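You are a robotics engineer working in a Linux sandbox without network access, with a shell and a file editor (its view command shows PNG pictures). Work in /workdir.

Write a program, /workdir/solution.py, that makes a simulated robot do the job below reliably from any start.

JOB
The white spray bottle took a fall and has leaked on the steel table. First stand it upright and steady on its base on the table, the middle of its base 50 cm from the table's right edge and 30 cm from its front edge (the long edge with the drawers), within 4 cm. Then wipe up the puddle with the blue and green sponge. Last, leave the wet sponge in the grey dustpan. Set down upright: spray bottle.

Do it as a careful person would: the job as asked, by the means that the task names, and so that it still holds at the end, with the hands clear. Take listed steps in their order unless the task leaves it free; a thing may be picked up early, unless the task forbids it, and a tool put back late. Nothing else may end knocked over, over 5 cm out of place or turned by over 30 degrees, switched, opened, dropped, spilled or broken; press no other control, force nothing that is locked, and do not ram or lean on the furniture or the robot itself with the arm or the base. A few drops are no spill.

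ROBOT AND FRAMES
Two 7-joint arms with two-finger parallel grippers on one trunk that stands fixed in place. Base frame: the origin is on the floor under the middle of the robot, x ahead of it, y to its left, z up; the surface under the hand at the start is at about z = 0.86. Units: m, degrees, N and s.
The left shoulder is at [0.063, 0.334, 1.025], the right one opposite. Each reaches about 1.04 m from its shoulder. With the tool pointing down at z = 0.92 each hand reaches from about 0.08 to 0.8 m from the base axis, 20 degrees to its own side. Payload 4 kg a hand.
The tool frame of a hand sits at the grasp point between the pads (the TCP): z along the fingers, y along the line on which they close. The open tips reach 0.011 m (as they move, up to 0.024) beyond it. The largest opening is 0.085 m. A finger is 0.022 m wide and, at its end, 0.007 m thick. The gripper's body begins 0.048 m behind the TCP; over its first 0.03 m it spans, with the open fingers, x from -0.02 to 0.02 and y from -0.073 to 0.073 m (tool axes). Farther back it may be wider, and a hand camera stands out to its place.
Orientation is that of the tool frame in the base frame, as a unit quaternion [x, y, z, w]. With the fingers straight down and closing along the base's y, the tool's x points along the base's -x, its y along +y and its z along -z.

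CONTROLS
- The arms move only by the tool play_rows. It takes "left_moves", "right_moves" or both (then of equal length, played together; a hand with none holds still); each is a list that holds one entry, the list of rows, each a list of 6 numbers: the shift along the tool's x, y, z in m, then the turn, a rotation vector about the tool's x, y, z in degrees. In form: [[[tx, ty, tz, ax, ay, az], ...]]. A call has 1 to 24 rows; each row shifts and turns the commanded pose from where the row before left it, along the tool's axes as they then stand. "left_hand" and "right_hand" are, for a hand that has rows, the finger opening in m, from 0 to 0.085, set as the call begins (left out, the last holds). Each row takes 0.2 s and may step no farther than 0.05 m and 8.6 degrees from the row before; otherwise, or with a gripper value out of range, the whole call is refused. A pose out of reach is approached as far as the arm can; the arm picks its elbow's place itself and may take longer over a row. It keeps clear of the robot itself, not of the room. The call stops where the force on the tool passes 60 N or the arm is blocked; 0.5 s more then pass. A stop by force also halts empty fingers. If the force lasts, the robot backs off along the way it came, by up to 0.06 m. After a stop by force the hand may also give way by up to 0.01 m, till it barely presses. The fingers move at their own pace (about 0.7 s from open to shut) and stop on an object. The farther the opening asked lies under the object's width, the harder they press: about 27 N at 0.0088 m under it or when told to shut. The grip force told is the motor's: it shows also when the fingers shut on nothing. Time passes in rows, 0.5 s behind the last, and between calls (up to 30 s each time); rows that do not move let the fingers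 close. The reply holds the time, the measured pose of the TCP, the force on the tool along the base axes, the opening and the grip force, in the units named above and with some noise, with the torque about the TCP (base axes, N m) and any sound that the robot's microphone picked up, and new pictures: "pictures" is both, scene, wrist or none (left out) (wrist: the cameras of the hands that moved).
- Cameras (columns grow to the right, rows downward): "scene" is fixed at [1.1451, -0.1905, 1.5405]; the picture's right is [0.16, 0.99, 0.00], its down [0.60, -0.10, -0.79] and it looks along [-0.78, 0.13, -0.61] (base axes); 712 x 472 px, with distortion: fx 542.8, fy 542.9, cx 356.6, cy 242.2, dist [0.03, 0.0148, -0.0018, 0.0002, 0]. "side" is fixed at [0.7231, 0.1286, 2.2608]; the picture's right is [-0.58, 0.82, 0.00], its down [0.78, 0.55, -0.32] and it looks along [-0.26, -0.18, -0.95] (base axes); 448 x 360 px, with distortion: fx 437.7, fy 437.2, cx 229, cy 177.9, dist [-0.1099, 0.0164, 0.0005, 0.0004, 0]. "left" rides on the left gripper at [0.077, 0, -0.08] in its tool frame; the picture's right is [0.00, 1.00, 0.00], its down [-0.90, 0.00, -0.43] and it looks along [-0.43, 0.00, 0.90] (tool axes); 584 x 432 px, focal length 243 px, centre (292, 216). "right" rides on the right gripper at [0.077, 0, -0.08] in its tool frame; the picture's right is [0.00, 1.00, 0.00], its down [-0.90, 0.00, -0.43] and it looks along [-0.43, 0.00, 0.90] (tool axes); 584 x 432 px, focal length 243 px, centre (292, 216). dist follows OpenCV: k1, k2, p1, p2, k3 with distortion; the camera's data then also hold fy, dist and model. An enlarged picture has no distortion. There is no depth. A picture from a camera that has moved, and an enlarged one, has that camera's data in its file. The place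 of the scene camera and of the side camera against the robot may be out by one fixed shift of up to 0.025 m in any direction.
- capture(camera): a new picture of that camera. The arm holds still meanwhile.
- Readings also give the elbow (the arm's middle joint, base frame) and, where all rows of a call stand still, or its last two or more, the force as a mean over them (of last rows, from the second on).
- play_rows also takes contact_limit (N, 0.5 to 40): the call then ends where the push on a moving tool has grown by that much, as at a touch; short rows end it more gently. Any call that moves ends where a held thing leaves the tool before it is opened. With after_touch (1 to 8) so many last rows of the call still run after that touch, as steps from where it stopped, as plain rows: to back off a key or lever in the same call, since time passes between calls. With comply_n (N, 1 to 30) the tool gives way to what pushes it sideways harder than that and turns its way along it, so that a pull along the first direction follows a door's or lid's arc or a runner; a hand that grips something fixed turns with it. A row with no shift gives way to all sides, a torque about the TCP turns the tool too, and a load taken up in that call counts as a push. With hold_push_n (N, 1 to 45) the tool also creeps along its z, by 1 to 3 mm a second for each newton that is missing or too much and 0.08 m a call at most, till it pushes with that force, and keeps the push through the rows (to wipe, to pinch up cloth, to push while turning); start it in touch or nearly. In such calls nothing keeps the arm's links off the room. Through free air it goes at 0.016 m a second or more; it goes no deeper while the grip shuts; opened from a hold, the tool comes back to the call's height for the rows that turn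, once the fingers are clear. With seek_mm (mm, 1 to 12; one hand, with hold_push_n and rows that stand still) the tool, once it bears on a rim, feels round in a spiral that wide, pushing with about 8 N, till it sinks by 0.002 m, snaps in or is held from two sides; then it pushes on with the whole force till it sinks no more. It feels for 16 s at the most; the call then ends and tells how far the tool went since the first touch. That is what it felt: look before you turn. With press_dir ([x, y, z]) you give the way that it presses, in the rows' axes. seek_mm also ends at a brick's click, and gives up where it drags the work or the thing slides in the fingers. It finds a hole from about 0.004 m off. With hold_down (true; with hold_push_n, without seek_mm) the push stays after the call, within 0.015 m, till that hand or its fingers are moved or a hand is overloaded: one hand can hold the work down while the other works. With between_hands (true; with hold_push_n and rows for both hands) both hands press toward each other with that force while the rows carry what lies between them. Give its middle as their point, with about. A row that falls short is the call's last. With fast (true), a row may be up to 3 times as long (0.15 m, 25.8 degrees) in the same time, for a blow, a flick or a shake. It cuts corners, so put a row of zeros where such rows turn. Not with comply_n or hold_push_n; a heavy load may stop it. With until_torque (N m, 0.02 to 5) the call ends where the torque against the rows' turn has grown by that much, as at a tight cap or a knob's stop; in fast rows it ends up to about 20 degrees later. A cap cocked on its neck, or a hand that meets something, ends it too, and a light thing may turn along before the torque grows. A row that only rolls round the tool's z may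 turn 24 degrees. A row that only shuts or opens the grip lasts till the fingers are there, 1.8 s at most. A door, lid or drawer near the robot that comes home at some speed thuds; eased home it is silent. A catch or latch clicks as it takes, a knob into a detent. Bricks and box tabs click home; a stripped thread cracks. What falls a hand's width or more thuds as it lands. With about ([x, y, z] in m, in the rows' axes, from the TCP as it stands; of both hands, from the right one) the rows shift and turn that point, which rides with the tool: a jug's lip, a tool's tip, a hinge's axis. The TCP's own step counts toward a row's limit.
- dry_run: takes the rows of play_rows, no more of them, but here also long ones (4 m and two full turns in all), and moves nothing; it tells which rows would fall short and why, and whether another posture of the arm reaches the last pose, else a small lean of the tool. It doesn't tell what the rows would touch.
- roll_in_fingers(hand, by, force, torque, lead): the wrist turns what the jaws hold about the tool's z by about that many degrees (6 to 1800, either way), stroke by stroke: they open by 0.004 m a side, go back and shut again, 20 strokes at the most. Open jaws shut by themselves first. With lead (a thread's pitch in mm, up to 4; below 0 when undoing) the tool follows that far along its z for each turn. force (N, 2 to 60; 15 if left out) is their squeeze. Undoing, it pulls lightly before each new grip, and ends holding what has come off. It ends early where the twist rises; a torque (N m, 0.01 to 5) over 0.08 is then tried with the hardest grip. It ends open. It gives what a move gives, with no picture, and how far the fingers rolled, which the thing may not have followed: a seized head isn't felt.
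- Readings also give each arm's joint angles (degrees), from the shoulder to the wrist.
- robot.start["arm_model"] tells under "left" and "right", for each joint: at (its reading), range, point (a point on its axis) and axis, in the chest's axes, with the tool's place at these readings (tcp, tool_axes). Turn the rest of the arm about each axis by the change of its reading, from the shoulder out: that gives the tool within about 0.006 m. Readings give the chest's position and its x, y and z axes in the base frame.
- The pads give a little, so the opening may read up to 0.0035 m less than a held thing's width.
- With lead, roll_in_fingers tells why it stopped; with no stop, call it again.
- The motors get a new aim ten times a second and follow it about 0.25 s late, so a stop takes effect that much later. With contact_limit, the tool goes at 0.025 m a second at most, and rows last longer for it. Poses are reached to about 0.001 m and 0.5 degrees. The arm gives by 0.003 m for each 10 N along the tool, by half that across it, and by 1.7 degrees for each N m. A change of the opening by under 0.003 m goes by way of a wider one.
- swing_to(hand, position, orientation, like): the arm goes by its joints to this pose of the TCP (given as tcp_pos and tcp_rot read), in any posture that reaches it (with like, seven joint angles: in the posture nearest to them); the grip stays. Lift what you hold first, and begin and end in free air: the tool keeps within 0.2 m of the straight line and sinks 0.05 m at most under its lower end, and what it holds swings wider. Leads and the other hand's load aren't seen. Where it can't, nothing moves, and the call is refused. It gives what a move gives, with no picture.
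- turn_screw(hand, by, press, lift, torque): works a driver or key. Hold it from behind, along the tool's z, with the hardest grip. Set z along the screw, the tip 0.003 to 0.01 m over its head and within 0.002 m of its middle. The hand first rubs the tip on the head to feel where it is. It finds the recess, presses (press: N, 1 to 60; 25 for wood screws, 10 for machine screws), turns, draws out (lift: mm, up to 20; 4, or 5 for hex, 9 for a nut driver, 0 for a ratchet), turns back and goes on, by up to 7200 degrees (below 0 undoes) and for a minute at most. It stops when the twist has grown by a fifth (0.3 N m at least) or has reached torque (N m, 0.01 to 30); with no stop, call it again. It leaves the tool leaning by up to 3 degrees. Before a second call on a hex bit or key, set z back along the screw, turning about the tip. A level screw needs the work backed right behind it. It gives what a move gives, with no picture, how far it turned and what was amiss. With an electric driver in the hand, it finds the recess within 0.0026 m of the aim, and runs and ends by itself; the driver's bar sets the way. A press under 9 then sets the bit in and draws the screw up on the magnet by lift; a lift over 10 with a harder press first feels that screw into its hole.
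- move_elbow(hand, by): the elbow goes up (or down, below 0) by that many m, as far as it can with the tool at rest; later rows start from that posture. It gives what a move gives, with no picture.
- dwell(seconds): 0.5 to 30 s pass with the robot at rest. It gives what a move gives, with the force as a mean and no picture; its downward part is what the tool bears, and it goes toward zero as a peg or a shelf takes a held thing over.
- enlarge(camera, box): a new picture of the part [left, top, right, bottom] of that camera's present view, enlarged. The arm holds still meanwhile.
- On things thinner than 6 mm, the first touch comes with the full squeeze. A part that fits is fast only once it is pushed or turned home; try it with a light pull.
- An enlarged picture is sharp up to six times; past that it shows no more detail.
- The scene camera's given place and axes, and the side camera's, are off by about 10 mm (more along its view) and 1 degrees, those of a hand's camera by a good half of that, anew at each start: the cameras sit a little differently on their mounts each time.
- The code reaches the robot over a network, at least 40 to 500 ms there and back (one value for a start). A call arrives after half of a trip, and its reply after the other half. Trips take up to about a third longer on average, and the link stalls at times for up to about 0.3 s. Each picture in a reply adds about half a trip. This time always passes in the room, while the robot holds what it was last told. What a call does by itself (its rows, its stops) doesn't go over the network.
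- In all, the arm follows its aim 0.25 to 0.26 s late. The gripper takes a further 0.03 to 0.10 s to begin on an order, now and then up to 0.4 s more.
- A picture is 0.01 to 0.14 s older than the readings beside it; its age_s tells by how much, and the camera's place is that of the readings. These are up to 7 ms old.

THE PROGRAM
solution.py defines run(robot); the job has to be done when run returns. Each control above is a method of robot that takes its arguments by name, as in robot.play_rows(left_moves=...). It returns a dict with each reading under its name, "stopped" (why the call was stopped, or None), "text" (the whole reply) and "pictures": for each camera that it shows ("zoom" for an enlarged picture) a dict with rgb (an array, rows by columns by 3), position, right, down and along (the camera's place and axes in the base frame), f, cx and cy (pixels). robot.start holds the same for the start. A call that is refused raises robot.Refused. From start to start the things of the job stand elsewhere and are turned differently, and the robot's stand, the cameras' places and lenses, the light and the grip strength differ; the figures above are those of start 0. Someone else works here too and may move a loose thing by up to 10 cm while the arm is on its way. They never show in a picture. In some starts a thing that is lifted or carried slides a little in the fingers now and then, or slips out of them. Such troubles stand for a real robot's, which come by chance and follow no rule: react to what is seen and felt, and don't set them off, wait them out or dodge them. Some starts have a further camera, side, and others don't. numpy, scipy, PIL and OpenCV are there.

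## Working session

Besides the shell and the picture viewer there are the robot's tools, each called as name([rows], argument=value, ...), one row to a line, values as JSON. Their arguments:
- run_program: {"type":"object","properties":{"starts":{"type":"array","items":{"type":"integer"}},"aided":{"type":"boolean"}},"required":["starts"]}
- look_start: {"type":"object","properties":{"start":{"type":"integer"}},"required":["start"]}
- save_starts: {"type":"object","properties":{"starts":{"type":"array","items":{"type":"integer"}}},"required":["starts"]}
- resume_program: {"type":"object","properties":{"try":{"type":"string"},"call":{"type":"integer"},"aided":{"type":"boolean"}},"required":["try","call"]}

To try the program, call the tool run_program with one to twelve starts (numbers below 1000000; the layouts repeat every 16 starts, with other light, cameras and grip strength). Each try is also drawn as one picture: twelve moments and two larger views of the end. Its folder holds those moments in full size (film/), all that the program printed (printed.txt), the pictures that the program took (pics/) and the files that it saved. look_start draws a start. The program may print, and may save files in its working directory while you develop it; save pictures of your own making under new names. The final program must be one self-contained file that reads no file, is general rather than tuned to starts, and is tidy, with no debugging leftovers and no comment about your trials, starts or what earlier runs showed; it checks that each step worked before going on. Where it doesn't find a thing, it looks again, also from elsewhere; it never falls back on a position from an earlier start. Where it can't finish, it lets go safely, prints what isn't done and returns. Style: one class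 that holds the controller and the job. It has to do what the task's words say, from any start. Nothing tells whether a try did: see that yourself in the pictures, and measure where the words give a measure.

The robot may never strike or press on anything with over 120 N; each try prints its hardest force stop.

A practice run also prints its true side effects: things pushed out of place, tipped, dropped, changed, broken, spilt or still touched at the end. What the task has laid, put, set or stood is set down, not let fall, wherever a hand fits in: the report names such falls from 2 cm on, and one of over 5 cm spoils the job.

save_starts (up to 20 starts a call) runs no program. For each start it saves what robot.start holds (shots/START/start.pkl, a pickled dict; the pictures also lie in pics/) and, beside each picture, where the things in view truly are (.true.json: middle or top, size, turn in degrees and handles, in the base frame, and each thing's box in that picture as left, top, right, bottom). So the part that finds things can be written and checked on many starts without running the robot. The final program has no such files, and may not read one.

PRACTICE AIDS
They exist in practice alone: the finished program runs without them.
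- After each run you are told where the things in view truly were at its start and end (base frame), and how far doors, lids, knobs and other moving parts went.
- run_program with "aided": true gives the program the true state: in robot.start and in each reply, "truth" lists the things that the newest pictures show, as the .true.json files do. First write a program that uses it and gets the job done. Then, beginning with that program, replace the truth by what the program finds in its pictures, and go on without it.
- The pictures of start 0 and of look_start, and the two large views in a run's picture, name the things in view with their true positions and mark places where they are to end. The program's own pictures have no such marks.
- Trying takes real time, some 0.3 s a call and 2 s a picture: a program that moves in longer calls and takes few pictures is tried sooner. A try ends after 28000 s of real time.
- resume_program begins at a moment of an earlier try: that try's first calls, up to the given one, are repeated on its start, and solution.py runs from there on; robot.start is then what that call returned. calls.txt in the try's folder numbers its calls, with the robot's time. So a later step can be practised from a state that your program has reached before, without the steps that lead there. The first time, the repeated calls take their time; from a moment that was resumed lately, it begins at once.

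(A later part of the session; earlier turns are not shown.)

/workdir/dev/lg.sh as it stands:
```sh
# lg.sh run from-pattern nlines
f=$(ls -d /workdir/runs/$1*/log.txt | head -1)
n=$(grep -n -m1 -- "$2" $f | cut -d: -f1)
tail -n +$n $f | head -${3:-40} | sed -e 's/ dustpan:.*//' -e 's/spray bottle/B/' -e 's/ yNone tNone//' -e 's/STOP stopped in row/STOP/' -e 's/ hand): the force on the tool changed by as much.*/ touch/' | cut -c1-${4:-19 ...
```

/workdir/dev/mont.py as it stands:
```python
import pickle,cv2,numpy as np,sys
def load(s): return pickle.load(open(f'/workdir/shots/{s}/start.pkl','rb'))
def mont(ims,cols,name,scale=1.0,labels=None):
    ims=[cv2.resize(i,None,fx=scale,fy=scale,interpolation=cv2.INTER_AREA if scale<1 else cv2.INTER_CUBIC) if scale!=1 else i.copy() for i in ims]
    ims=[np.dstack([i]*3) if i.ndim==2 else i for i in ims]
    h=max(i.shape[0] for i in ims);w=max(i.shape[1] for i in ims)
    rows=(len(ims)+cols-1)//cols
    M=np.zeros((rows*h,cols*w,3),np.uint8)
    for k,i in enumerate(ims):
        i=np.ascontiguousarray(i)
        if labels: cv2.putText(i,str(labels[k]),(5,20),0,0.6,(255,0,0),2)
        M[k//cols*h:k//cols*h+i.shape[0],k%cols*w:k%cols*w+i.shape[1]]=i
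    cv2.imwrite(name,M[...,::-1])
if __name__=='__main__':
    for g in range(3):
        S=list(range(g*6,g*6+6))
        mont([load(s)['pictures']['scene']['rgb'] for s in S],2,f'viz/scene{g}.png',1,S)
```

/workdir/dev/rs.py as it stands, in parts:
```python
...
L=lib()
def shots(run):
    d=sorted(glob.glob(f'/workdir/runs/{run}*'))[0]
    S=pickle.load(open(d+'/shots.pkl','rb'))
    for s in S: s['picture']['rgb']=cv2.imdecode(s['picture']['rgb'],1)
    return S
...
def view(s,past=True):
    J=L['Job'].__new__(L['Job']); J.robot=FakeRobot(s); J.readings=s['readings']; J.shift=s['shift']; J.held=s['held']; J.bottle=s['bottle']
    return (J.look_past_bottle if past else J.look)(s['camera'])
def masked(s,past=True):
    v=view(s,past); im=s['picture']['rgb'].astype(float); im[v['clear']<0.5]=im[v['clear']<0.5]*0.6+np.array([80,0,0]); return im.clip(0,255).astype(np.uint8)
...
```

View /workdir/viz/rs.png

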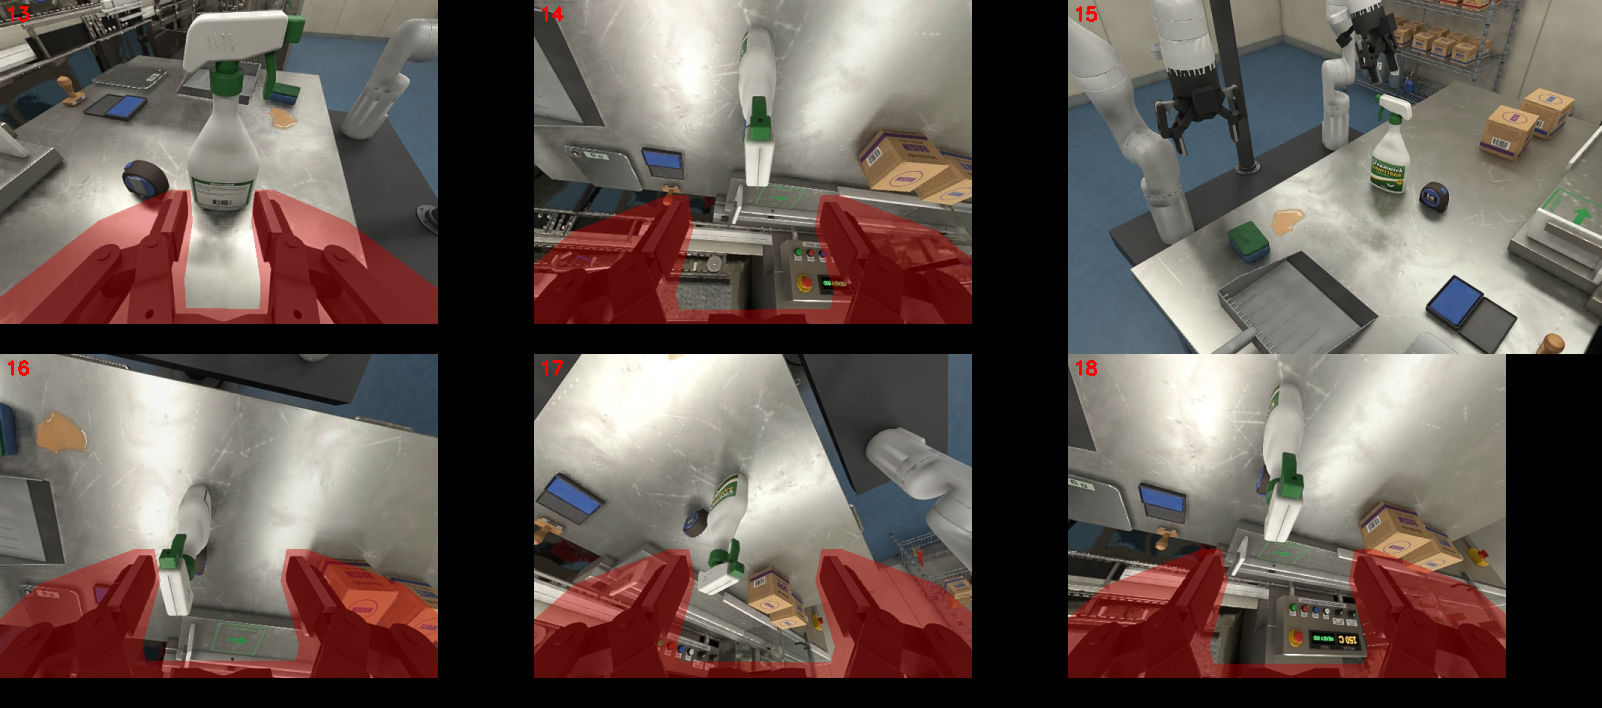

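```bash
cd /workdir && sed -i "s/return (J.look_past_bottle if past else J.look)/return (J.look_past_bottle if past and s['bottle'] else J.look)/" dev/rs.py && python3 dev/rs.py 013_start25 2 19,20 1 x && python3 dev/rs.py 013_start25 2 19,20 1 x; grep -h "find_bottle <" runs/01[0-3]*/log.txt | awk '{for(i=1;i<=NF;i++) if($i=="sc") print $(i+1), $0}' | sort -n | head -20 | cut -c1-150
```

```text
-28.66   = find_bottle <standing [0.964 0.434] 80.0 sc -28.66 {1: -0.02, 2: 0.24, 4: -0.28, 6: -0.03}> 0.15s
-22.34   = find_bottle <standing [0.972 0.442] 79.4 sc -22.34 {1: -0.02, 2: 0.31, 4: -0.24, 6: -0.02}> 0.17s
-0.45   = find_bottle <standing [0.421 0.225] 109.2 sc -0.45 {1: -0.02, 2: 0.35, 4: 0.18, 6: -0.02}> 0.15s
2.98   = find_bottle <standing [0.419 0.225] 109.2 sc 2.98 {1: -0.02, 2: 0.38, 4: 0.16, 6: -0.02}> 0.16s
3.32   = find_bottle <standing [0.419 0.225] 108.1 sc 3.32 {1: -0.02, 2: 0.42, 4: 0.15, 6: -0.02}> 0.15s
8.30   = find_bottle <standing [0.419 0.225] 109.2 sc 8.30 {1: -0.02, 2: 0.39, 4: 0.17, 6: -0.02}> 0.16s
8.68   = find_bottle <standing [0.421 0.225] 109.2 sc 8.68 {1: -0.02, 2: 0.36, 4: 0.2, 6: -0.02}> 0.19s
9.33   = find_bottle <standing [0.42  0.225] 108.5 sc 9.33 {1: -0.02, 2: 0.38, 4: 0.19, 6: -0.02}> 0.16s
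56.42   = find_bottle <standing [0.419 0.276] 112.2 sc 56.42 {1: -0.06, 2: 0.38, 4: 0.62, 6: -0.0}> 0.24s
56.96   = find_bottle <standing [0.419 0.276] 110.8 sc 56.96 {1: -0.06, 2: 0.38, 4: 0.65, 6: -0.0}> 0.27s
56.98   = find_bottle <standing [0.419 0.276] 111.5 sc 56.98 {1: -0.06, 2: 0.39, 4: 0.61, 6: -0.0}> 0.25s
57.79   = find_bottle <standing [0.419 0.276] 112.2 sc 57.79 {1: -0.06, 2: 0.39, 4: 0.62, 6: -0.0}> 0.27s
58.31   = find_bottle <standing [0.419 0.276] 112.5 sc 58.31 {1: -0.06, 2: 0.39, 4: 0.6, 6: -0.0}> 0.25s
58.92   = find_bottle <standing [0.419 0.276] 110.8 sc 58.92 {1: -0.06, 2: 0.38, 4: 0.65, 6: -0.0}> 0.26s
60.36   = find_bottle <standing [0.419 0.276] 111.5 sc 60.36 {1: -0.06, 2: 0.4, 4: 0.62, 6: -0.0}> 0.28s
61.37   = find_bottle <standing [0.419 0.276] 111.1 sc 61.37 {1: -0.06, 2: 0.39, 4: 0.64, 6: -0.0}> 0.26s
62.21   = find_bottle <standing [0.419 0.276] 111.5 sc 62.21 {1: -0.06, 2: 0.4, 4: 0.64, 6: -0.0}> 0.26s
64.89   = find_bottle <standing [0.419 0.276] 111.9 sc 64.89 {1: -0.06, 2: 0.4, 4: 0.64, 6: -0.0}> 0.25s
71.61   = find_bottle <lying [ 0.346 -0.27 ] 190.0 sc 71.61 {1: -0.01, 2: 0.58, 4: 0.0, 6: -0.03}> 0.20s
98.58   = find_bottle <standing [0.559 0.065] 96.6 sc 98.58 {1: -0.07, 2: 0.74, 4: 0.6, 6: -0.04}> 0.31s
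```

View /workdir/viz/rs.png

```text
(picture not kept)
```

```bash
cd /workdir && sh dev/lg.sh 013_start19 "> raise_bottle" 135 175 | grep -v -E "has_stayed|close_on" | sed -e 's/T\[[^]]*\]//' -e 's/j\[[^]]*\]//' -e 's/sponge:.*//'
```

```text
> raise_bottle
    41.3 l n17 [0.284 0.257 1.014] y15 p18 F[1.0, 0.7, -4.2]  g0.030/34.9   
    45.6 l n18 [0.377 0.202 1.037] y67 p33 F[0.4, 0.7, -0.3]  g0.000/27.6  STOP 18 (left hand): the held thing left the to
  = SHORT left [  0.412   0.299   1.051 105.     68.   ] [ 0.377  0.202  1.037 66.569 32.776] False
> let_go
    47.4 l n3 [0.377 0.202 1.037] y67 p33 F[0.2, 0.2, 0.0]  g0.046/0.0   
    50.5 l n11 [0.399 0.252 1.121] y67 p33 F[-0.1, 0.6, -0.4]  g0.046/0.0   
    shot 12 left B:[0.333, 0.155, 0.887] y-38.0 t91 
  = find_bottle <lying [0.3   0.107] 51.2 sc 753.45 {1: -0.0, 2: 0.6, 4: 0.61, 6: -0.0}> 0.16s
> grip_lying_bottle
    54.2 l n10 [0.299 0.109 0.991] y51 p0 F[-0.9, -0.2, 0.3]  g0.085/0.1   
    shot 13 left B:[0.333, 0.155, 0.887] y-38.0 t91 
  = find_bottle <lying [0.301 0.109] 51.6 sc 2544.53 {1: -0.0, 2: 0.74, 4: 0.41, 6: -0.01}> 0.22s
    56.8 l n5 [0.301 0.109 0.942] y51 p-0 F[0.2, 0.2, -0.2]  g0.046/0.1   
    shot 14 left B:[0.333, 0.155, 0.887] y-38.0 t91 
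    60.7 l n12 [0.301 0.109 0.888] y51 p-0 F[0.0, 1.2, 1.0]  g0.046/0.1   
    shot 15 left B:[0.333, 0.155, 0.887] y-38.0 t91 
    63.3 l n3 [0.301 0.109 0.889] y51 p0 F[1.1, 2.5, 0.7]  g0.030/34.9   
  = grip_lying_bottle True 
> raise_bottle
    66.5 l n17 [0.302 0.108 0.974] y52 p8 F[-0.5, 0.2, 0.1]  g0.000/27.6  STOP 12 (left hand): the held thing left the tool; 
  = SHORT left [ 0.301  0.109  1.013 51.439 18.   ] [ 0.302  0.108  0.974 51.626  8.15 ] False
> let_go
    68.5 l n3 [0.301 0.107 0.974] y51 p8 F[-0.8, 0.3, -0.4]  g0.046/0.2   
    71.6 l n11 [0.31  0.118 1.072] y52 p8 F[-0.1, 0.5, 0.5]  g0.046/0.0   
    shot 16 left B:[0.328, 0.149, 0.888] y-36.0 t91 
  = find_bottle <lying [0.297 0.101] 54.1 sc 1358.90 {1: -0.0, 2: 0.74, 4: 0.74, 6: -0.01}> 0.18s
> grip_lying_bottle
    74.2 l n5 [0.297 0.1   0.99 ] y54 p0 F[-0.7, 0.3, 0.0]  g0.085/0.1   
    shot 17 left B:[0.328, 0.149, 0.888] y-36.0 t91 
  = find_bottle <lying [0.298 0.101] 53.8 sc 2557.29 {1: -0.0, 2: 0.74, 4: 0.37, 6: -0.01}> 0.24s
    76.9 l n5 [0.299 0.102 0.943] y54 p0 F[-0.6, -0.2, 1.3]  g0.046/0.0   
    shot 18 left B:[0.328, 0.149, 0.888] y-36.0 t91 
    81.0 l n13 [0.297 0.101 0.888] y54 p0 F[0.8, -0.3, 0.0]  g0.046/0.1   
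    shot 19 left B:[0.328, 0.149, 0.888] y-36.0 t91 
    83.5 l n3 [0.297 0.101 0.888] y54 p0 F[0.1, 1.5, 1.5]  g0.030/34.5   
  = grip_lying_bottle True 
> raise_bottle
    87.8 l n17 [0.295 0.101 1.013] y54 p18 F[-0.2, 0.4, -8.0]  g0.030/35.0   
    91.2 l n13 [0.373 0.124 1.043] y88 p36 F[-0.5, -0.5, -7.2]  g0.030/34.4   
    94.7 l n13 [0.374 0.216 1.053] y105 p68 F[1.4, -0.1, 3.1]  g0.030/35.2   
> hang_bottle
    96.3 l n2 [0.375 0.217 1.056] y105 p68 F[-0.3, -0.2, -7.7]  g0.030/35.1   
    97.5 l n2 [0.375 0.216 1.063] y105 p68 F[0.0, -0.4, -7.5]  g0.030/34.8   
  = hang_bottle True 
> set_down
    99.2 l n19 [0.374 0.217 1.053] y105 p69 F[-0.3, -0.8, -4.4]  g0.030/35.1  STOP 4 (left touch
  = set_down True 
> let_go
    100.9 l n3 [0.374 0.217 1.053] y105 p68 F[0.2, 0.4, 0.3]  g0.046/0.0   
    104.0 l n11 [0.348 0.313 1.054] y105 p68 F[-0.2, 0.6, 0.4]  g0.046/0.2   
> face_bottle
    105.7 l n4 [0.329 0.386 1.079] y105 p68 F[-0.6, -0.4, -0.1]  g0.085/0.0   
    shot 20 left B:[0.376, 0.203, 0.995] y17.0 t0 
  = find_bottle <standing [0.38  0.197] 105.9 sc 1299.04 {1: -0.0, 2: 0.69, 4: -0.02, 6: -0.02}> 0.10s
  = face_bottle True 
> grip_standing_bottle
    110.5 l n16 [0.333 0.322 1.196] y76 p13 F[0.3, 0.8, 0.0]  g0.085/0.1   
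    114.5 l n16 [0.342 0.184 1.193] y16 p-25 F[0.2, 0.8, 0.0]  g0.085/0.1   
    shot 21 left B:[0.376, 0.203, 0.995] y17.0 t0 
    116.8 l n4 [0.354 0.199 1.158] y16 p-25 F[0.4, 0.2, 0.0]  g0.060/0.0   
    shot 22 left B:[0.376, 0.203, 0.995] y17.0 t0 
    120.8 l n13 [0.378 0.203 1.107] y16 p-25 F[0.4, -0.4, -0.1]  g0.060/0.0   
    shot 23 left B:[0.376, 0.203, 0.995] y17.0 t0 
    123.2 l n3 [0.378 0.203 1.108] y16 p-25 F[0.9, 0.0, -0.5]  g0.033/34.4   
  = grip_standing_bottle True 
> carry_bottle
> hang_bottle
    124.8 l n2 [0.378 0.203 1.111] y16 p-25 F[0.7, -0.7, -8.4]  g0.033/34.9   
    126.1 l n2 [0.378 0.203 1.123] y16 p-25 F[0.2, -0.3, -0.5]  g0.024/5.5   
  = hang_bottle False 
> let_go
    128.2 l n3 [0.378 0.203 1.122] y16 p-25 F[0.5, 0.8, 0.3]  g0.076/0.1   
    131.3 l n11 [0.337 0.191 1.212] y16 p-25 F[-0.1, -0.5, 0.4]  g0.076/0.0   
> face_bottle
    135.4 l n16 [0.332 0.313 1.2  ] y77 p12 F[0.6, -0.4, -0.2]  g0.085/0.1   
    139.5 l n16 [0.33  0.371 1.08 ] y106 p69 F[0.1, 0.9, -0.5]  g0.085/0.1   
    shot 24 left B:[0.376, 0.202, 0.995] y16.0 t0 
  = find_bottle <standing [0.38  0.196] 105.0 sc 1395.01 {1: -0.0, 2: 0.7, 4: -0.1, 6: -0.03}> 0.09s
  = face_bottle True 
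> grip_standing_bottle
    144.2 l n16 [0.333 0.31  1.195] y77 p12 F[0.4, 0.6, -0.3]  g0.085/0.1   
    148.3 l n16 [0.341 0.186 1.195] y15 p-25 F[0.1, -0.5, -0.6]  g0.085/0.1   
    shot 25 left B:[0.376, 0.202, 0.995] y16.0 t0 
    150.9 l n5 [0.356 0.195 1.158] y15 p-25 F[-0.2, -0.5, -0.1]  g0.060/0.1   
    shot 26 left B:[0.376, 0.202, 0.995] y16.0 t0 
    154.7 l n12 [0.376 0.202 1.107] y15 p-25 F[0.2, 0.1, -0.2]  g0.060/0.0   
    shot 27 left B:[0.376, 0.202, 0.995] y16.0 t0 
    157.2 l n3 [0.376 0.202 1.107] y15 p-25 F[0.4, -0.4, -0.4]  g0.033/34.7   
  = grip_standing_bottle True 
> carry_bottle
> hang_bottle
    158.5 l n2 [0.377 0.202 1.111] y15 p-25 F[0.1, 0.0, -8.3]  g0.033/34.7   
    159.9 l n2 [0.378 0.201 1.121] y15 p-25 F[0.6, 1.1, 0.5]  g0.024/34.8   
  = hang_bottle False 
> let_go
    161.8 l n3 [0.377 0.202 1.121] y15 p-25 F[0.2, 0.4, 0.7]  g0.077/0.0   
    164.9 l n11 [0.337 0.191 1.212] y15 p-25 F[-0.2, 0.5, -0.3]  g0.077/0.1   
> face_bottle
    169.0 l n16 [0.334 0.312 1.201] y76 p12 F[-0.2, -1.2, 0.1]  g0.085/0.0   
    173.0 l n16 [0.331 0.369 1.08 ] y106 p68 F[0.5, 0.4, -0.4]  g0.085/0.1   
    shot 28 left B:[0.377, 0.203, 0.995] y16.0 t0 
  = find_bottle <standing [0.38  0.198] 106.9 sc 1424.31 {1: -0.0, 2: 0.71, 4: -0.12, 6: -0.02}> 0.10s
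  = face_bottle True 
> grip_standing_bottle
    177.8 l n16 [0.335 0.311 1.194] y77 p13 F[-1.1, -0.6, -0.6]  g0.085/0.1   
    181.9 l n16 [0.341 0.187 1.194] y17 p-25 F[0.2, -0.5, -0.3]  g0.085/0.1   
```

```bash
cd /workdir && for f in runs/01[123]*/log.txt; do echo -n "${f:5:11} "; awk '/> raise_bottle/{n=3;next} n>0&&/^    [0-9]/{match($0,/F\[[^]]*\] T\[[^]]*\] g[^ ]*/); printf "%s | ", substr($0,RSTART,RLENGTH); n--; if(n==0) printf "\n            "} /^>/{if(n>0)printf "\n            "; n=0}' $f; echo; done | grep -v '^ *$' | cut -c1-230
```

```text
011_start10 F[0.3, -0.8, -4.0] T[-0.09, 0.03, 0.0] g0.030/21.1 | F[-2.7, -0.7, 1.0] T[0.16, 0.27, 0.19] g0.030/22.2 | F[-1.6, -1.0, 4.2] T[-0.01, 0.04, 0.0] g0.030/21.7 | 
011_start16 F[-1.0, 0.3, -4.2] T[0.01, 0.1, 0.05] g0.030/40.9 | F[-2.3, 0.3, -1.8] T[0.09, 0.21, 0.12] g0.030/41.1 | F[0.5, -0.7, -1.7] T[0.01, 0.01, -0.1] g0.030/40.7 | 
011_start3/ F[0.6, -0.8, -4.3] T[0.03, -0.01, -0.04] g0.031/20.5 | F[-1.0, 0.1, -2.8] T[0.06, 0.23, 0.11] g0.031/20.8 | F[0.2, -0.7, -7.2] T[0.04, 0.0, 0.01] g0.030/21.2 | 
011_start8/ F[-0.4, 1.0, -4.3] T[-0.07, 0.08, 0.01] g0.030/34.4 | F[0.2, -0.4, -0.4] T[0.01, 0.01, -0.02] g0.000/25.5 | 
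            F[-0.6, 2.1, -3.3] T[0.07, 0.08, 0.01] g0.030/34.7 | F[-0.4, 0.3, -3.7] T[-0.01, 0.07, 0.02] g0.030/34.5 | F[0.5, -0.3, -4.1] T[-0.04, -0.04, 0.0] g0.030/35.0 | 
012_start10 F[0.3, 0.1, -4.5] T[-0.04, 0.08, -0.03] g0.030/21.6 | F[-3.2, -0.6, 2.5] T[0.06, 0.23, 0.1] g0.030/21.8 | F[1.1, -0.2, 1.7] T[0.06, -0.13, 0.03] g0.030/22.3 | 
012_start16 F[1.2, 1.0, -4.3] T[-0.1, 0.0, -0.02] g0.030/40.7 | F[0.3, -0.1, -2.1] T[0.05, 0.12, 0.06] g0.030/40.8 | F[-0.5, -0.8, 2.7] T[0.03, -0.13, -0.04] g0.030/40.6 | 
012_start3/ F[0.7, 0.5, -4.3] T[-0.03, 0.04, 0.0] g0.031/20.9 | F[0.0, 0.6, -3.7] T[-0.01, 0.19, 0.06] g0.030/21.1 | F[1.1, 0.2, -8.3] T[0.02, 0.03, 0.0] g0.030/20.6 | 
012_start8/ F[0.2, -0.2, -5.8] T[-0.16, 0.49, 0.01] g0.030/34.8 | F[-0.1, -0.6, -8.4] T[-0.38, 0.11, 0.01] g0.030/34.5 | F[-1.1, -0.8, -3.8] T[-0.1, 0.01, 0.02] g0.030/35.2 | 
013_start17 F[0.0, 0.1, 1.1] T[-0.01, 0.01, 0.0] g0.000/25.3 | 
            F[0.9, 0.0, -4.6] T[0.04, 0.09, -0.02] g0.030/32.4 | F[-1.3, -0.1, -2.8] T[-0.02, 0.19, 0.05] g0.030/32.2 | F[0.0, -0.1, -5.1] T[0.0, -0.04, 0.0] g0.030/32.4 | 
013_start18 F[0.7, -0.5, -6.5] T[-0.11, 0.08, 0.02] g0.030/30.9 | F[-1.4, -0.4, -0.3] T[0.04, 0.08, 0.06] g0.030/30.7 | F[-0.1, -0.6, 3.6] T[0.0, -0.15, 0.02] g0.030/30.4 | 
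013_start19 F[1.0, 0.7, -4.2] T[0.05, 0.12, 0.03] g0.030/34.9 | F[0.4, 0.7, -0.3] T[-0.01, 0.01, -0.01] g0.000/27.6 | 
            F[-0.5, 0.2, 0.1] T[-0.03, -0.02, -0.04] g0.000/27.6 | 
            F[-0.2, 0.4, -8.0] T[-0.5, 0.32, 0.01] g0.030/35.0 | F[-0.5, -0.5, -7.2] T[-0.38, 0.01, -0.01] g0.030/34.4 | F[1.4, -0.1, 3.1] T[0.07, -0.06, -0.02] g0.030/35.2 | 
013_start20 F[0.2, -0.3, -5.2] T[-0.13, 0.15, -0.04] g0.031/29.9 | F[0.1, -0.1, -7.9] T[-0.31, 0.11, 0.0] g0.031/29.9 | F[-0.5, -0.8, -7.4] T[0.02, 0.01, -0.01] g0.031/29.8 | 
013_start21 F[0.5, 0.2, -4.1] T[-0.01, 0.02, 0.03] g0.031/23.9 | F[-1.3, -0.1, 1.3] T[0.09, 0.3, 0.14] g0.031/24.0 | F[-1.8, -0.5, 5.6] T[0.09, -0.13, -0.01] g0.031/23.7 | 
013_start22 F[0.3, -0.2, -5.5] T[-0.03, 0.09, 0.01] g0.030/31.8 | F[-0.5, 0.7, -2.3] T[0.07, 0.13, 0.08] g0.030/31.8 | F[-0.9, -0.9, -2.4] T[-0.02, -0.07, 0.0] g0.030/31.9 | 
013_start23 F[0.7, 0.4, -5.5] T[-0.08, 0.11, -0.04] g0.030/39.8 | F[-0.8, 0.2, -2.5] T[0.02, 0.13, 0.06] g0.030/39.5 | F[0.3, 0.1, -4.9] T[-0.01, -0.04, 0.0] g0.030/39.9 | 
013_start24 F[1.2, -0.2, -7.0] T[-0.16, 0.32, 0.01] g0.030/34.8 | F[-0.3, -0.7, -8.1] T[-0.35, 0.13, -0.03] g0.030/34.7 | F[0.2, 0.1, -6.2] T[-0.02, -0.02, 0.0] g0.031/34.4 | 
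013_start25 F[0.7, 0.0, -3.8] T[0.03, 0.13, -0.01] g0.030/28.0 | F[-0.9, -0.1, -2.8] T[0.05, 0.17, 0.0] g0.030/28.1 | F[-0.5, -0.8, -5.7] T[-0.01, -0.03, -0.02] g0.030/28.2 | 
013_start26 F[-0.4, -0.6, -3.5] T[-0.12, 0.06, -0.03] g0.031/21.9 | F[-1.2, 0.5, -2.4] T[0.01, 0.16, 0.09] g0.031/21.6 | F[0.3, -0.8, -2.1] T[0.02, -0.11, 0.02] g0.031/21.8 | 
013_start27 F[1.1, 0.6, -8.1] T[-0.18, 0.54, 0.02] g0.030/31.7 | F[0.2, -0.4, -7.5] T[-0.33, 0.13, 0.02] g0.030/31.8 | F[0.4, -0.2, -8.0] T[0.04, -0.03, 0.03] g0.030/32.0 | 
013_start28 F[0.8, 0.2, -6.6] T[-0.06, 0.2, -0.01] g0.031/44.5 | F[-1.4, -0.4, 0.1] T[-0.06, 0.09, 0.05] g0.031/44.7 | F[0.1, -0.3, -5.2] T[0.09, -0.06, -0.01] g0.031/44.8 | 
```

```bash
cd /workdir && cat > dev/moved.py <<'EOF'
import sys,glob,re,numpy as np
for d in sorted(sum((glob.glob(f'/workdir/runs/{a}*') for a in sys.argv[1:]),[])):
    try: T=open(d+'/log.txt').read().split('\n')
    except Exception: continue
    last={}; held={'spray bottle':False,'sponge':False,'dustpan':False}; out=[]; step=''
    for l in T:
        if l.startswith('> '):
            step=l[2:]
            if step in('raise_bottle','carry_bottle'): held['spray bottle']=True
            if step in('wipe','lay_sponge_in_pan'): held['sponge']=True
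        if l.startswith('    shot'):
            for n,v in re.findall(r'(spray bottle|sponge|dustpan):\[([^\]]*)\]',l):
                p=np.array(v.split(','),float)
                if n in last and not held[n] and np.linalg.norm(p-last[n])>0.006 and not (n=='sponge' and (p[2]>0.9 or last[n][2]>0.9)): out.append(f'{n} {last[n]}->{p} in {step};')
                last[n]=p; held[n]=False
    if out: print(d.split('/')[-1],*out)
EOF
python3 dev/moved.py 00 01
```

```text
007_start0 dustpan [ 0.563 -0.335  0.865]->[ 0.562 -0.373  0.892] in survey; dustpan [ 0.562 -0.373  0.892]->[ 0.563 -0.335  0.865] in find_puddle_again; dustpan [ 0.563 -0.335  0.865]->[ 0.562 -0.373  0.892] in take_sponge; dustpan [ 0.562 -0.373  0.892]->[ 0.563 -0.335  0.865] in search; dustpan [ 0.563 -0.335  0.865]->[ 0.562 -0.373  0.892] in search; dustpan [ 0.562 -0.373  0.892]->[ 0.563 -0.335  0.865] in search; dustpan [ 0.563 -0.335  0.865]->[ 0.562 -0.373  0.892] in lay_sponge_in_pan;
008_start4 dustpan [ 0.68  -0.264  0.865]->[ 0.68  -0.226  0.892] in calibrate;
009_start7 dustpan [ 0.68  -0.293  0.865]->[ 0.68  -0.255  0.892] in calibrate;
009_start8 dustpan [ 0.64  -0.335  0.865]->[ 0.643 -0.297  0.892] in calibrate; spray bottle [0.542 0.095 0.995]->[0.563 0.048 0.995] in let_go;
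009_start9 dustpan [ 0.669 -0.142  0.892]->[ 0.669 -0.18   0.865] in stand_bottle; dustpan [ 0.669 -0.18   0.865]->[ 0.669 -0.142  0.892] in let_go; dustpan [ 0.669 -0.142  0.892]->[ 0.669 -0.18   0.865] in face_bottle; dustpan [ 0.669 -0.18   0.865]->[ 0.669 -0.142  0.892] in grip_sponge;
010_start11 dustpan [ 0.711 -0.242  0.892]->[ 0.711 -0.28   0.865] in stand_bottle; dustpan [ 0.711 -0.28   0.865]->[ 0.711 -0.242  0.892] in grip_sponge;
010_start13 dustpan [ 0.73  -0.359  0.865]->[ 0.73  -0.321  0.892] in calibrate; dustpan [ 0.73  -0.321  0.892]->[ 0.73  -0.359  0.865] in calibrate; dustpan [ 0.73  -0.359  0.865]->[ 0.73  -0.321  0.892] in survey; dustpan [ 0.73  -0.321  0.892]->[ 0.73  -0.359  0.865] in survey; dustpan [ 0.73  -0.359  0.865]->[ 0.73  -0.321  0.892] in grip_sponge;
010_start14 dustpan [ 0.73  -0.324  0.865]->[ 0.73  -0.286  0.892] in calibrate; dustpan [ 0.73  -0.286  0.892]->[ 0.73  -0.324  0.865] in stand_bottle; dustpan [ 0.73  -0.324  0.865]->[ 0.73  -0.286  0.892] in grip_sponge;
010_start8 dustpan [ 0.64  -0.335  0.865]->[ 0.643 -0.297  0.892] in calibrate;
011_start16 dustpan [ 0.562 -0.373  0.892]->[ 0.563 -0.335  0.865] in search; dustpan [ 0.563 -0.335  0.865]->[ 0.562 -0.373  0.892] in search; dustpan [ 0.562 -0.373  0.892]->[ 0.563 -0.335  0.865] in search; dustpan [ 0.563 -0.335  0.865]->[ 0.562 -0.373  0.892] in search; dustpan [ 0.562 -0.373  0.892]->[ 0.563 -0.335  0.865] in grip_standing_bottle; dustpan [ 0.563 -0.335  0.865]->[ 0.562 -0.373  0.892] in grip_lying_bottle; dustpan [ 0.562 -0.373  0.892]->[ 0.563 -0.335  0.865] in search; dustpan [ 0.563 -0.335  0.865]->[ 0.562 -0.373  0.892] in search; dustpan [ 0.562 -0.373  0.892]->[ 0.563 -0.335  0.865] in search; dustpan [ 0.563 -0.335  0.865]->[ 0.562 -0.373  0.892] in search; dustpan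 [ 0.562 -0.373  0.892]->[ 0.563 -0.335  0.865] in grip_standing_bottle; dustpan [ 0.563 -0.335  0.865]->[ 0.562 -0.373  0.892] in grip_lying_bottle; dustpan [ 0.562 -0.373  0.892]->[ 0.563 -0.335  0.865] in search; dustpan [ 0.563 -0.335  0.865]->[ 0.562 -0.373  0.892] in search; dustpan [ 0.562 -0.373  0.892]->[ 0.563 -0.335  0.865] in search; dustpan [ 0.563 -0.335  0.865]->[ 0.562 -0.373  0.892] in search; dustpan [ 0.562 -0.373  0.892]->[ 0.563 -0.335  0.865] in grip_standing_bottle; dustpan [ 0.563 -0.335  0.865]->[ 0.562 -0.373  0.892] in grip_lying_bottle; dustpan [ 0.562 -0.373  0.892]->[ 0.563 -0.335  0.865] in search; dustpan [ 0.563 -0.335  0.865]->[ 0.562 -0.373  0.892] in search; dustpan [ 0.562 -0.373  0.892]->[ 0.563 -0.335  0.865] in search; dustpan [ 0.563 -0.335  0.865]->[ 0.562 -0.373  0.892] in search; dustpan [ 0.562 -0.373  0.892]->[ 0.563 -0.335  0.865] in grip_standing_bottle;
011_start8 dustpan [ 0.64  -0.335  0.865]->[ 0.643 -0.297  0.892] in calibrate;
012_start8 dustpan [ 0.64  -0.335  0.865]->[ 0.643 -0.297  0.892] in calibrate;
013_start18 dustpan [ 0.621 -0.326  0.865]->[ 0.624 -0.288  0.892] in calibrate;
013_start20 dustpan [ 0.68  -0.264  0.865]->[ 0.68  -0.226  0.892] in calibrate;
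013_start21 dustpan [ 0.68  -0.346  0.865]->[ 0.68  -0.308  0.892] in calibrate;
013_start22 dustpan [ 0.65  -0.28   0.865]->[ 0.65  -0.242  0.892] in calibrate;
013_start24 dustpan [ 0.64  -0.335  0.865]->[ 0.643 -0.297  0.892] in calibrate;
013_start25 dustpan [ 0.669 -0.18   0.865]->[ 0.669 -0.142  0.892] in calibrate; dustpan [ 0.669 -0.142  0.892]->[ 0.669 -0.18   0.865] in grip_lying_bottle; dustpan [ 0.669 -0.18   0.865]->[ 0.669 -0.142  0.892] in face_bottle; dustpan [ 0.669 -0.142  0.892]->[ 0.669 -0.18   0.865] in face_bottle; dustpan [ 0.669 -0.18   0.865]->[ 0.669 -0.142  0.892] in grip_sponge; dustpan [ 0.669 -0.142  0.892]->[ 0.669 -0.18   0.865] in face_bottle;
013_start27 dustpan [ 0.711 -0.28   0.865]->[ 0.711 -0.242  0.892] in calibrate; dustpan [ 0.711 -0.242  0.892]->[ 0.711 -0.28   0.865] in grip_lying_bottle; dustpan [ 0.711 -0.28   0.865]->[ 0.711 -0.242  0.892] in grip_sponge; dustpan [ 0.711 -0.242  0.892]->[ 0.711 -0.28   0.865] in face_bottle;
013_start28 dustpan [ 0.628 -0.316  0.865]->[ 0.637 -0.279  0.892] in calibrate;
```

```bash
cd /workdir && for r in 013_start17 013_start27; do grep -E "shot|find_|^> (face|search|stand)" runs/$r/log.txt | tail -22 | cut -c1-130 | sed 's/sponge:.*//'; echo; done
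```

```text
  = find_pan < [ 0.621 -0.233] 269.5 sc 2.07 [ 0.75   0.5    0.4    0.244  0.3   -0.1   -0.028]> 0.27s
> search
    shot 27 right spray bottle:[0.565, 0.053, 0.995] y15.0 t0 
  = find_pan < [ 0.626 -0.233] 268.5 sc 1.91 [ 1.     0.5    0.378  0.233  0.246 -0.148 -0.302]> 0.33s
    shot 28 right spray bottle:[0.565, 0.053, 0.995] y15.0 t0 
  = find_sponge <flat [ 0.628 -0.232] 169.7 sc 1493.39 {2: 0.87, 3: 0.82, 6: -0.01}> 0.02s
> stand_bottle
> face_bottle
    shot 29 left spray bottle:[0.565, 0.053, 0.995] y15.0 t0 
  = find_bottle None 0.07s
> search
    shot 30 scene spray bottle:[0.565, 0.053, 0.995] y15.0 t0 
  = find_bottle None 0.11s
    shot 31 left spray bottle:[0.565, 0.053, 0.995] y15.0 t0 
  = find_bottle None 0.15s
    shot 32 left spray bottle:[0.565, 0.053, 0.995] y15.0 t0 
  = find_bottle None 0.01s
    shot 33 left spray bottle:[0.565, 0.053, 0.995] y15.0 t0 
  = find_bottle <standing [0.565 0.056] 103.8 sc 709.87 {1: -0.01, 2: 0.84, 4: -0.05, 6: -0.01}> 0.19s
> face_bottle
    shot 34 left spray bottle:[0.565, 0.053, 0.995] y15.0 t0 
  = find_bottle <standing [0.569 0.05 ] 110.0 sc 1503.04 {1: -0.01, 2: 0.76, 4: 0.38, 6: -0.03}> 0.12s

  = find_sponge <flat [ 0.36  -0.412] 167.8 sc 11551.62 {2: 0.98, 3: 0.82, 6: -0.18}> 0.02s
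    shot 20 right spray bottle:[0.554, 0.007, 0.995] y16.0 t0 
    shot 21 right spray bottle:[0.554, 0.007, 0.995] y16.0 t0 
    shot 22 right spray bottle:[0.554, 0.007, 0.995] y16.0 t0 
  = find_pan < [ 0.708 -0.282] 271.0 sc 1.95 [ 0.75   0.458  0.4    0.259  0.273 -0.081 -0.107]> 0.29s
> search
    shot 23 right spray bottle:[0.554, 0.007, 0.995] y16.0 t0 
  = find_pan < [ 0.703 -0.281] 270.5 sc 1.92 [ 1.     0.5    0.387  0.221  0.256 -0.127 -0.32 ]> 0.27s
    shot 24 right spray bottle:[0.554, 0.007, 0.995] y16.0 t0 
  = find_sponge <flat [ 0.708 -0.28 ] 170.0 sc 1478.28 {2: 0.87, 3: 0.86, 6: -0.02}> 0.01s
> stand_bottle
> face_bottle
    shot 25 left spray bottle:[0.554, 0.007, 0.995] y16.0 t0 
  = find_bottle None 0.09s
> search
    shot 26 scene spray bottle:[0.554, 0.007, 0.995] y16.0 t0 
  = find_bottle <standing [0.559 0.065] 96.6 sc 98.58 {1: -0.07, 2: 0.74, 4: 0.6, 6: -0.04}> 0.31s
    shot 27 left spray bottle:[0.554, 0.007, 0.995] y16.0 t0 
  = find_bottle <standing [0.556 0.   ] 97.5 sc 590.68 {1: -0.01, 2: 0.71, 4: -0.56, 6: -0.06}> 0.18s
> face_bottle
    shot 28 left spray bottle:[0.554, 0.007, 0.995] y16.0 t0 
  = find_bottle <standing [0.56  0.008] 107.5 sc 1418.12 {1: -0.0, 2: 0.67, 4: 0.11, 6: -0.01}> 0.12s
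```

```bash
cd /workdir && cat > dev/t_face.py <<'EOF'
import sys; sys.path.insert(0,'dev')
from rs import *
from mont import mont
ims=[];lab=[]
for r,i in (('013_start17',29),('013_start17',30),('013_start17',31),('013_start17',32),('013_start27',25),('013_start27',26)):
    S=shots(r); s=S[i]; v=view(s,False)
    t=[x for x in s['truth'] if x['name']=='spray bottle'][0]
    f=L['fit_model'](L['BOTTLE'],[v],[('standing',t['centre'][0],t['centre'][1],t['yaw']+90)])[0]
    print(r,i,f['place'],round(f['yaw']),round(f['score']),{k:round(float(x),2) for k,x in f['match'].items()},{k:int(x) for k,x in f['seen'].items()})
    ims.append(masked(s,False)); lab.append(f'{r} {i}')
mont(ims,3,'viz/rs.png',0.9,lab)
EOF
python3 dev/t_face.py
```

```text
013_start17 29 [0.5695   0.050375 0.86    ] 106 1642 {1: -0.01, 2: 0.79, 4: 0.31, 6: -0.05} {1: 10203, 2: 2270, 4: 280, 6: 3700}
013_start17 30 [0.57175 0.05375 0.86   ] 105 -265 {1: -0.03, 2: -1.0, 4: -0.6, 6: 0.0} {1: 3022, 2: 140, 4: 78, 6: 1450}
013_start17 31 [0.569875 0.05675  0.86    ] 102 116 {1: -0.0, 2: 0.0, 4: 0.86, 6: 0.0} {1: 1389, 2: 0, 4: 137, 6: 731}
013_start17 32 [0.56875 0.056   0.86   ] 104 1580 {1: -0.01, 2: 0.88, 4: 0.32, 6: -0.03} {1: 6016, 2: 1871, 4: 237, 6: 2505}
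013_start27 25 [0.559625 0.008125 0.86    ] 105 1517 {1: -0.0, 2: 0.71, 4: 0.08, 6: -0.01} {1: 10165, 2: 2200, 4: 290, 6: 3715}
013_start27 26 [0.55925 0.06475 0.86   ] 96 99 {1: -0.07, 2: 0.74, 4: 0.59, 6: -0.04} {1: 2464, 2: 366, 4: 136, 6: 1759}
```

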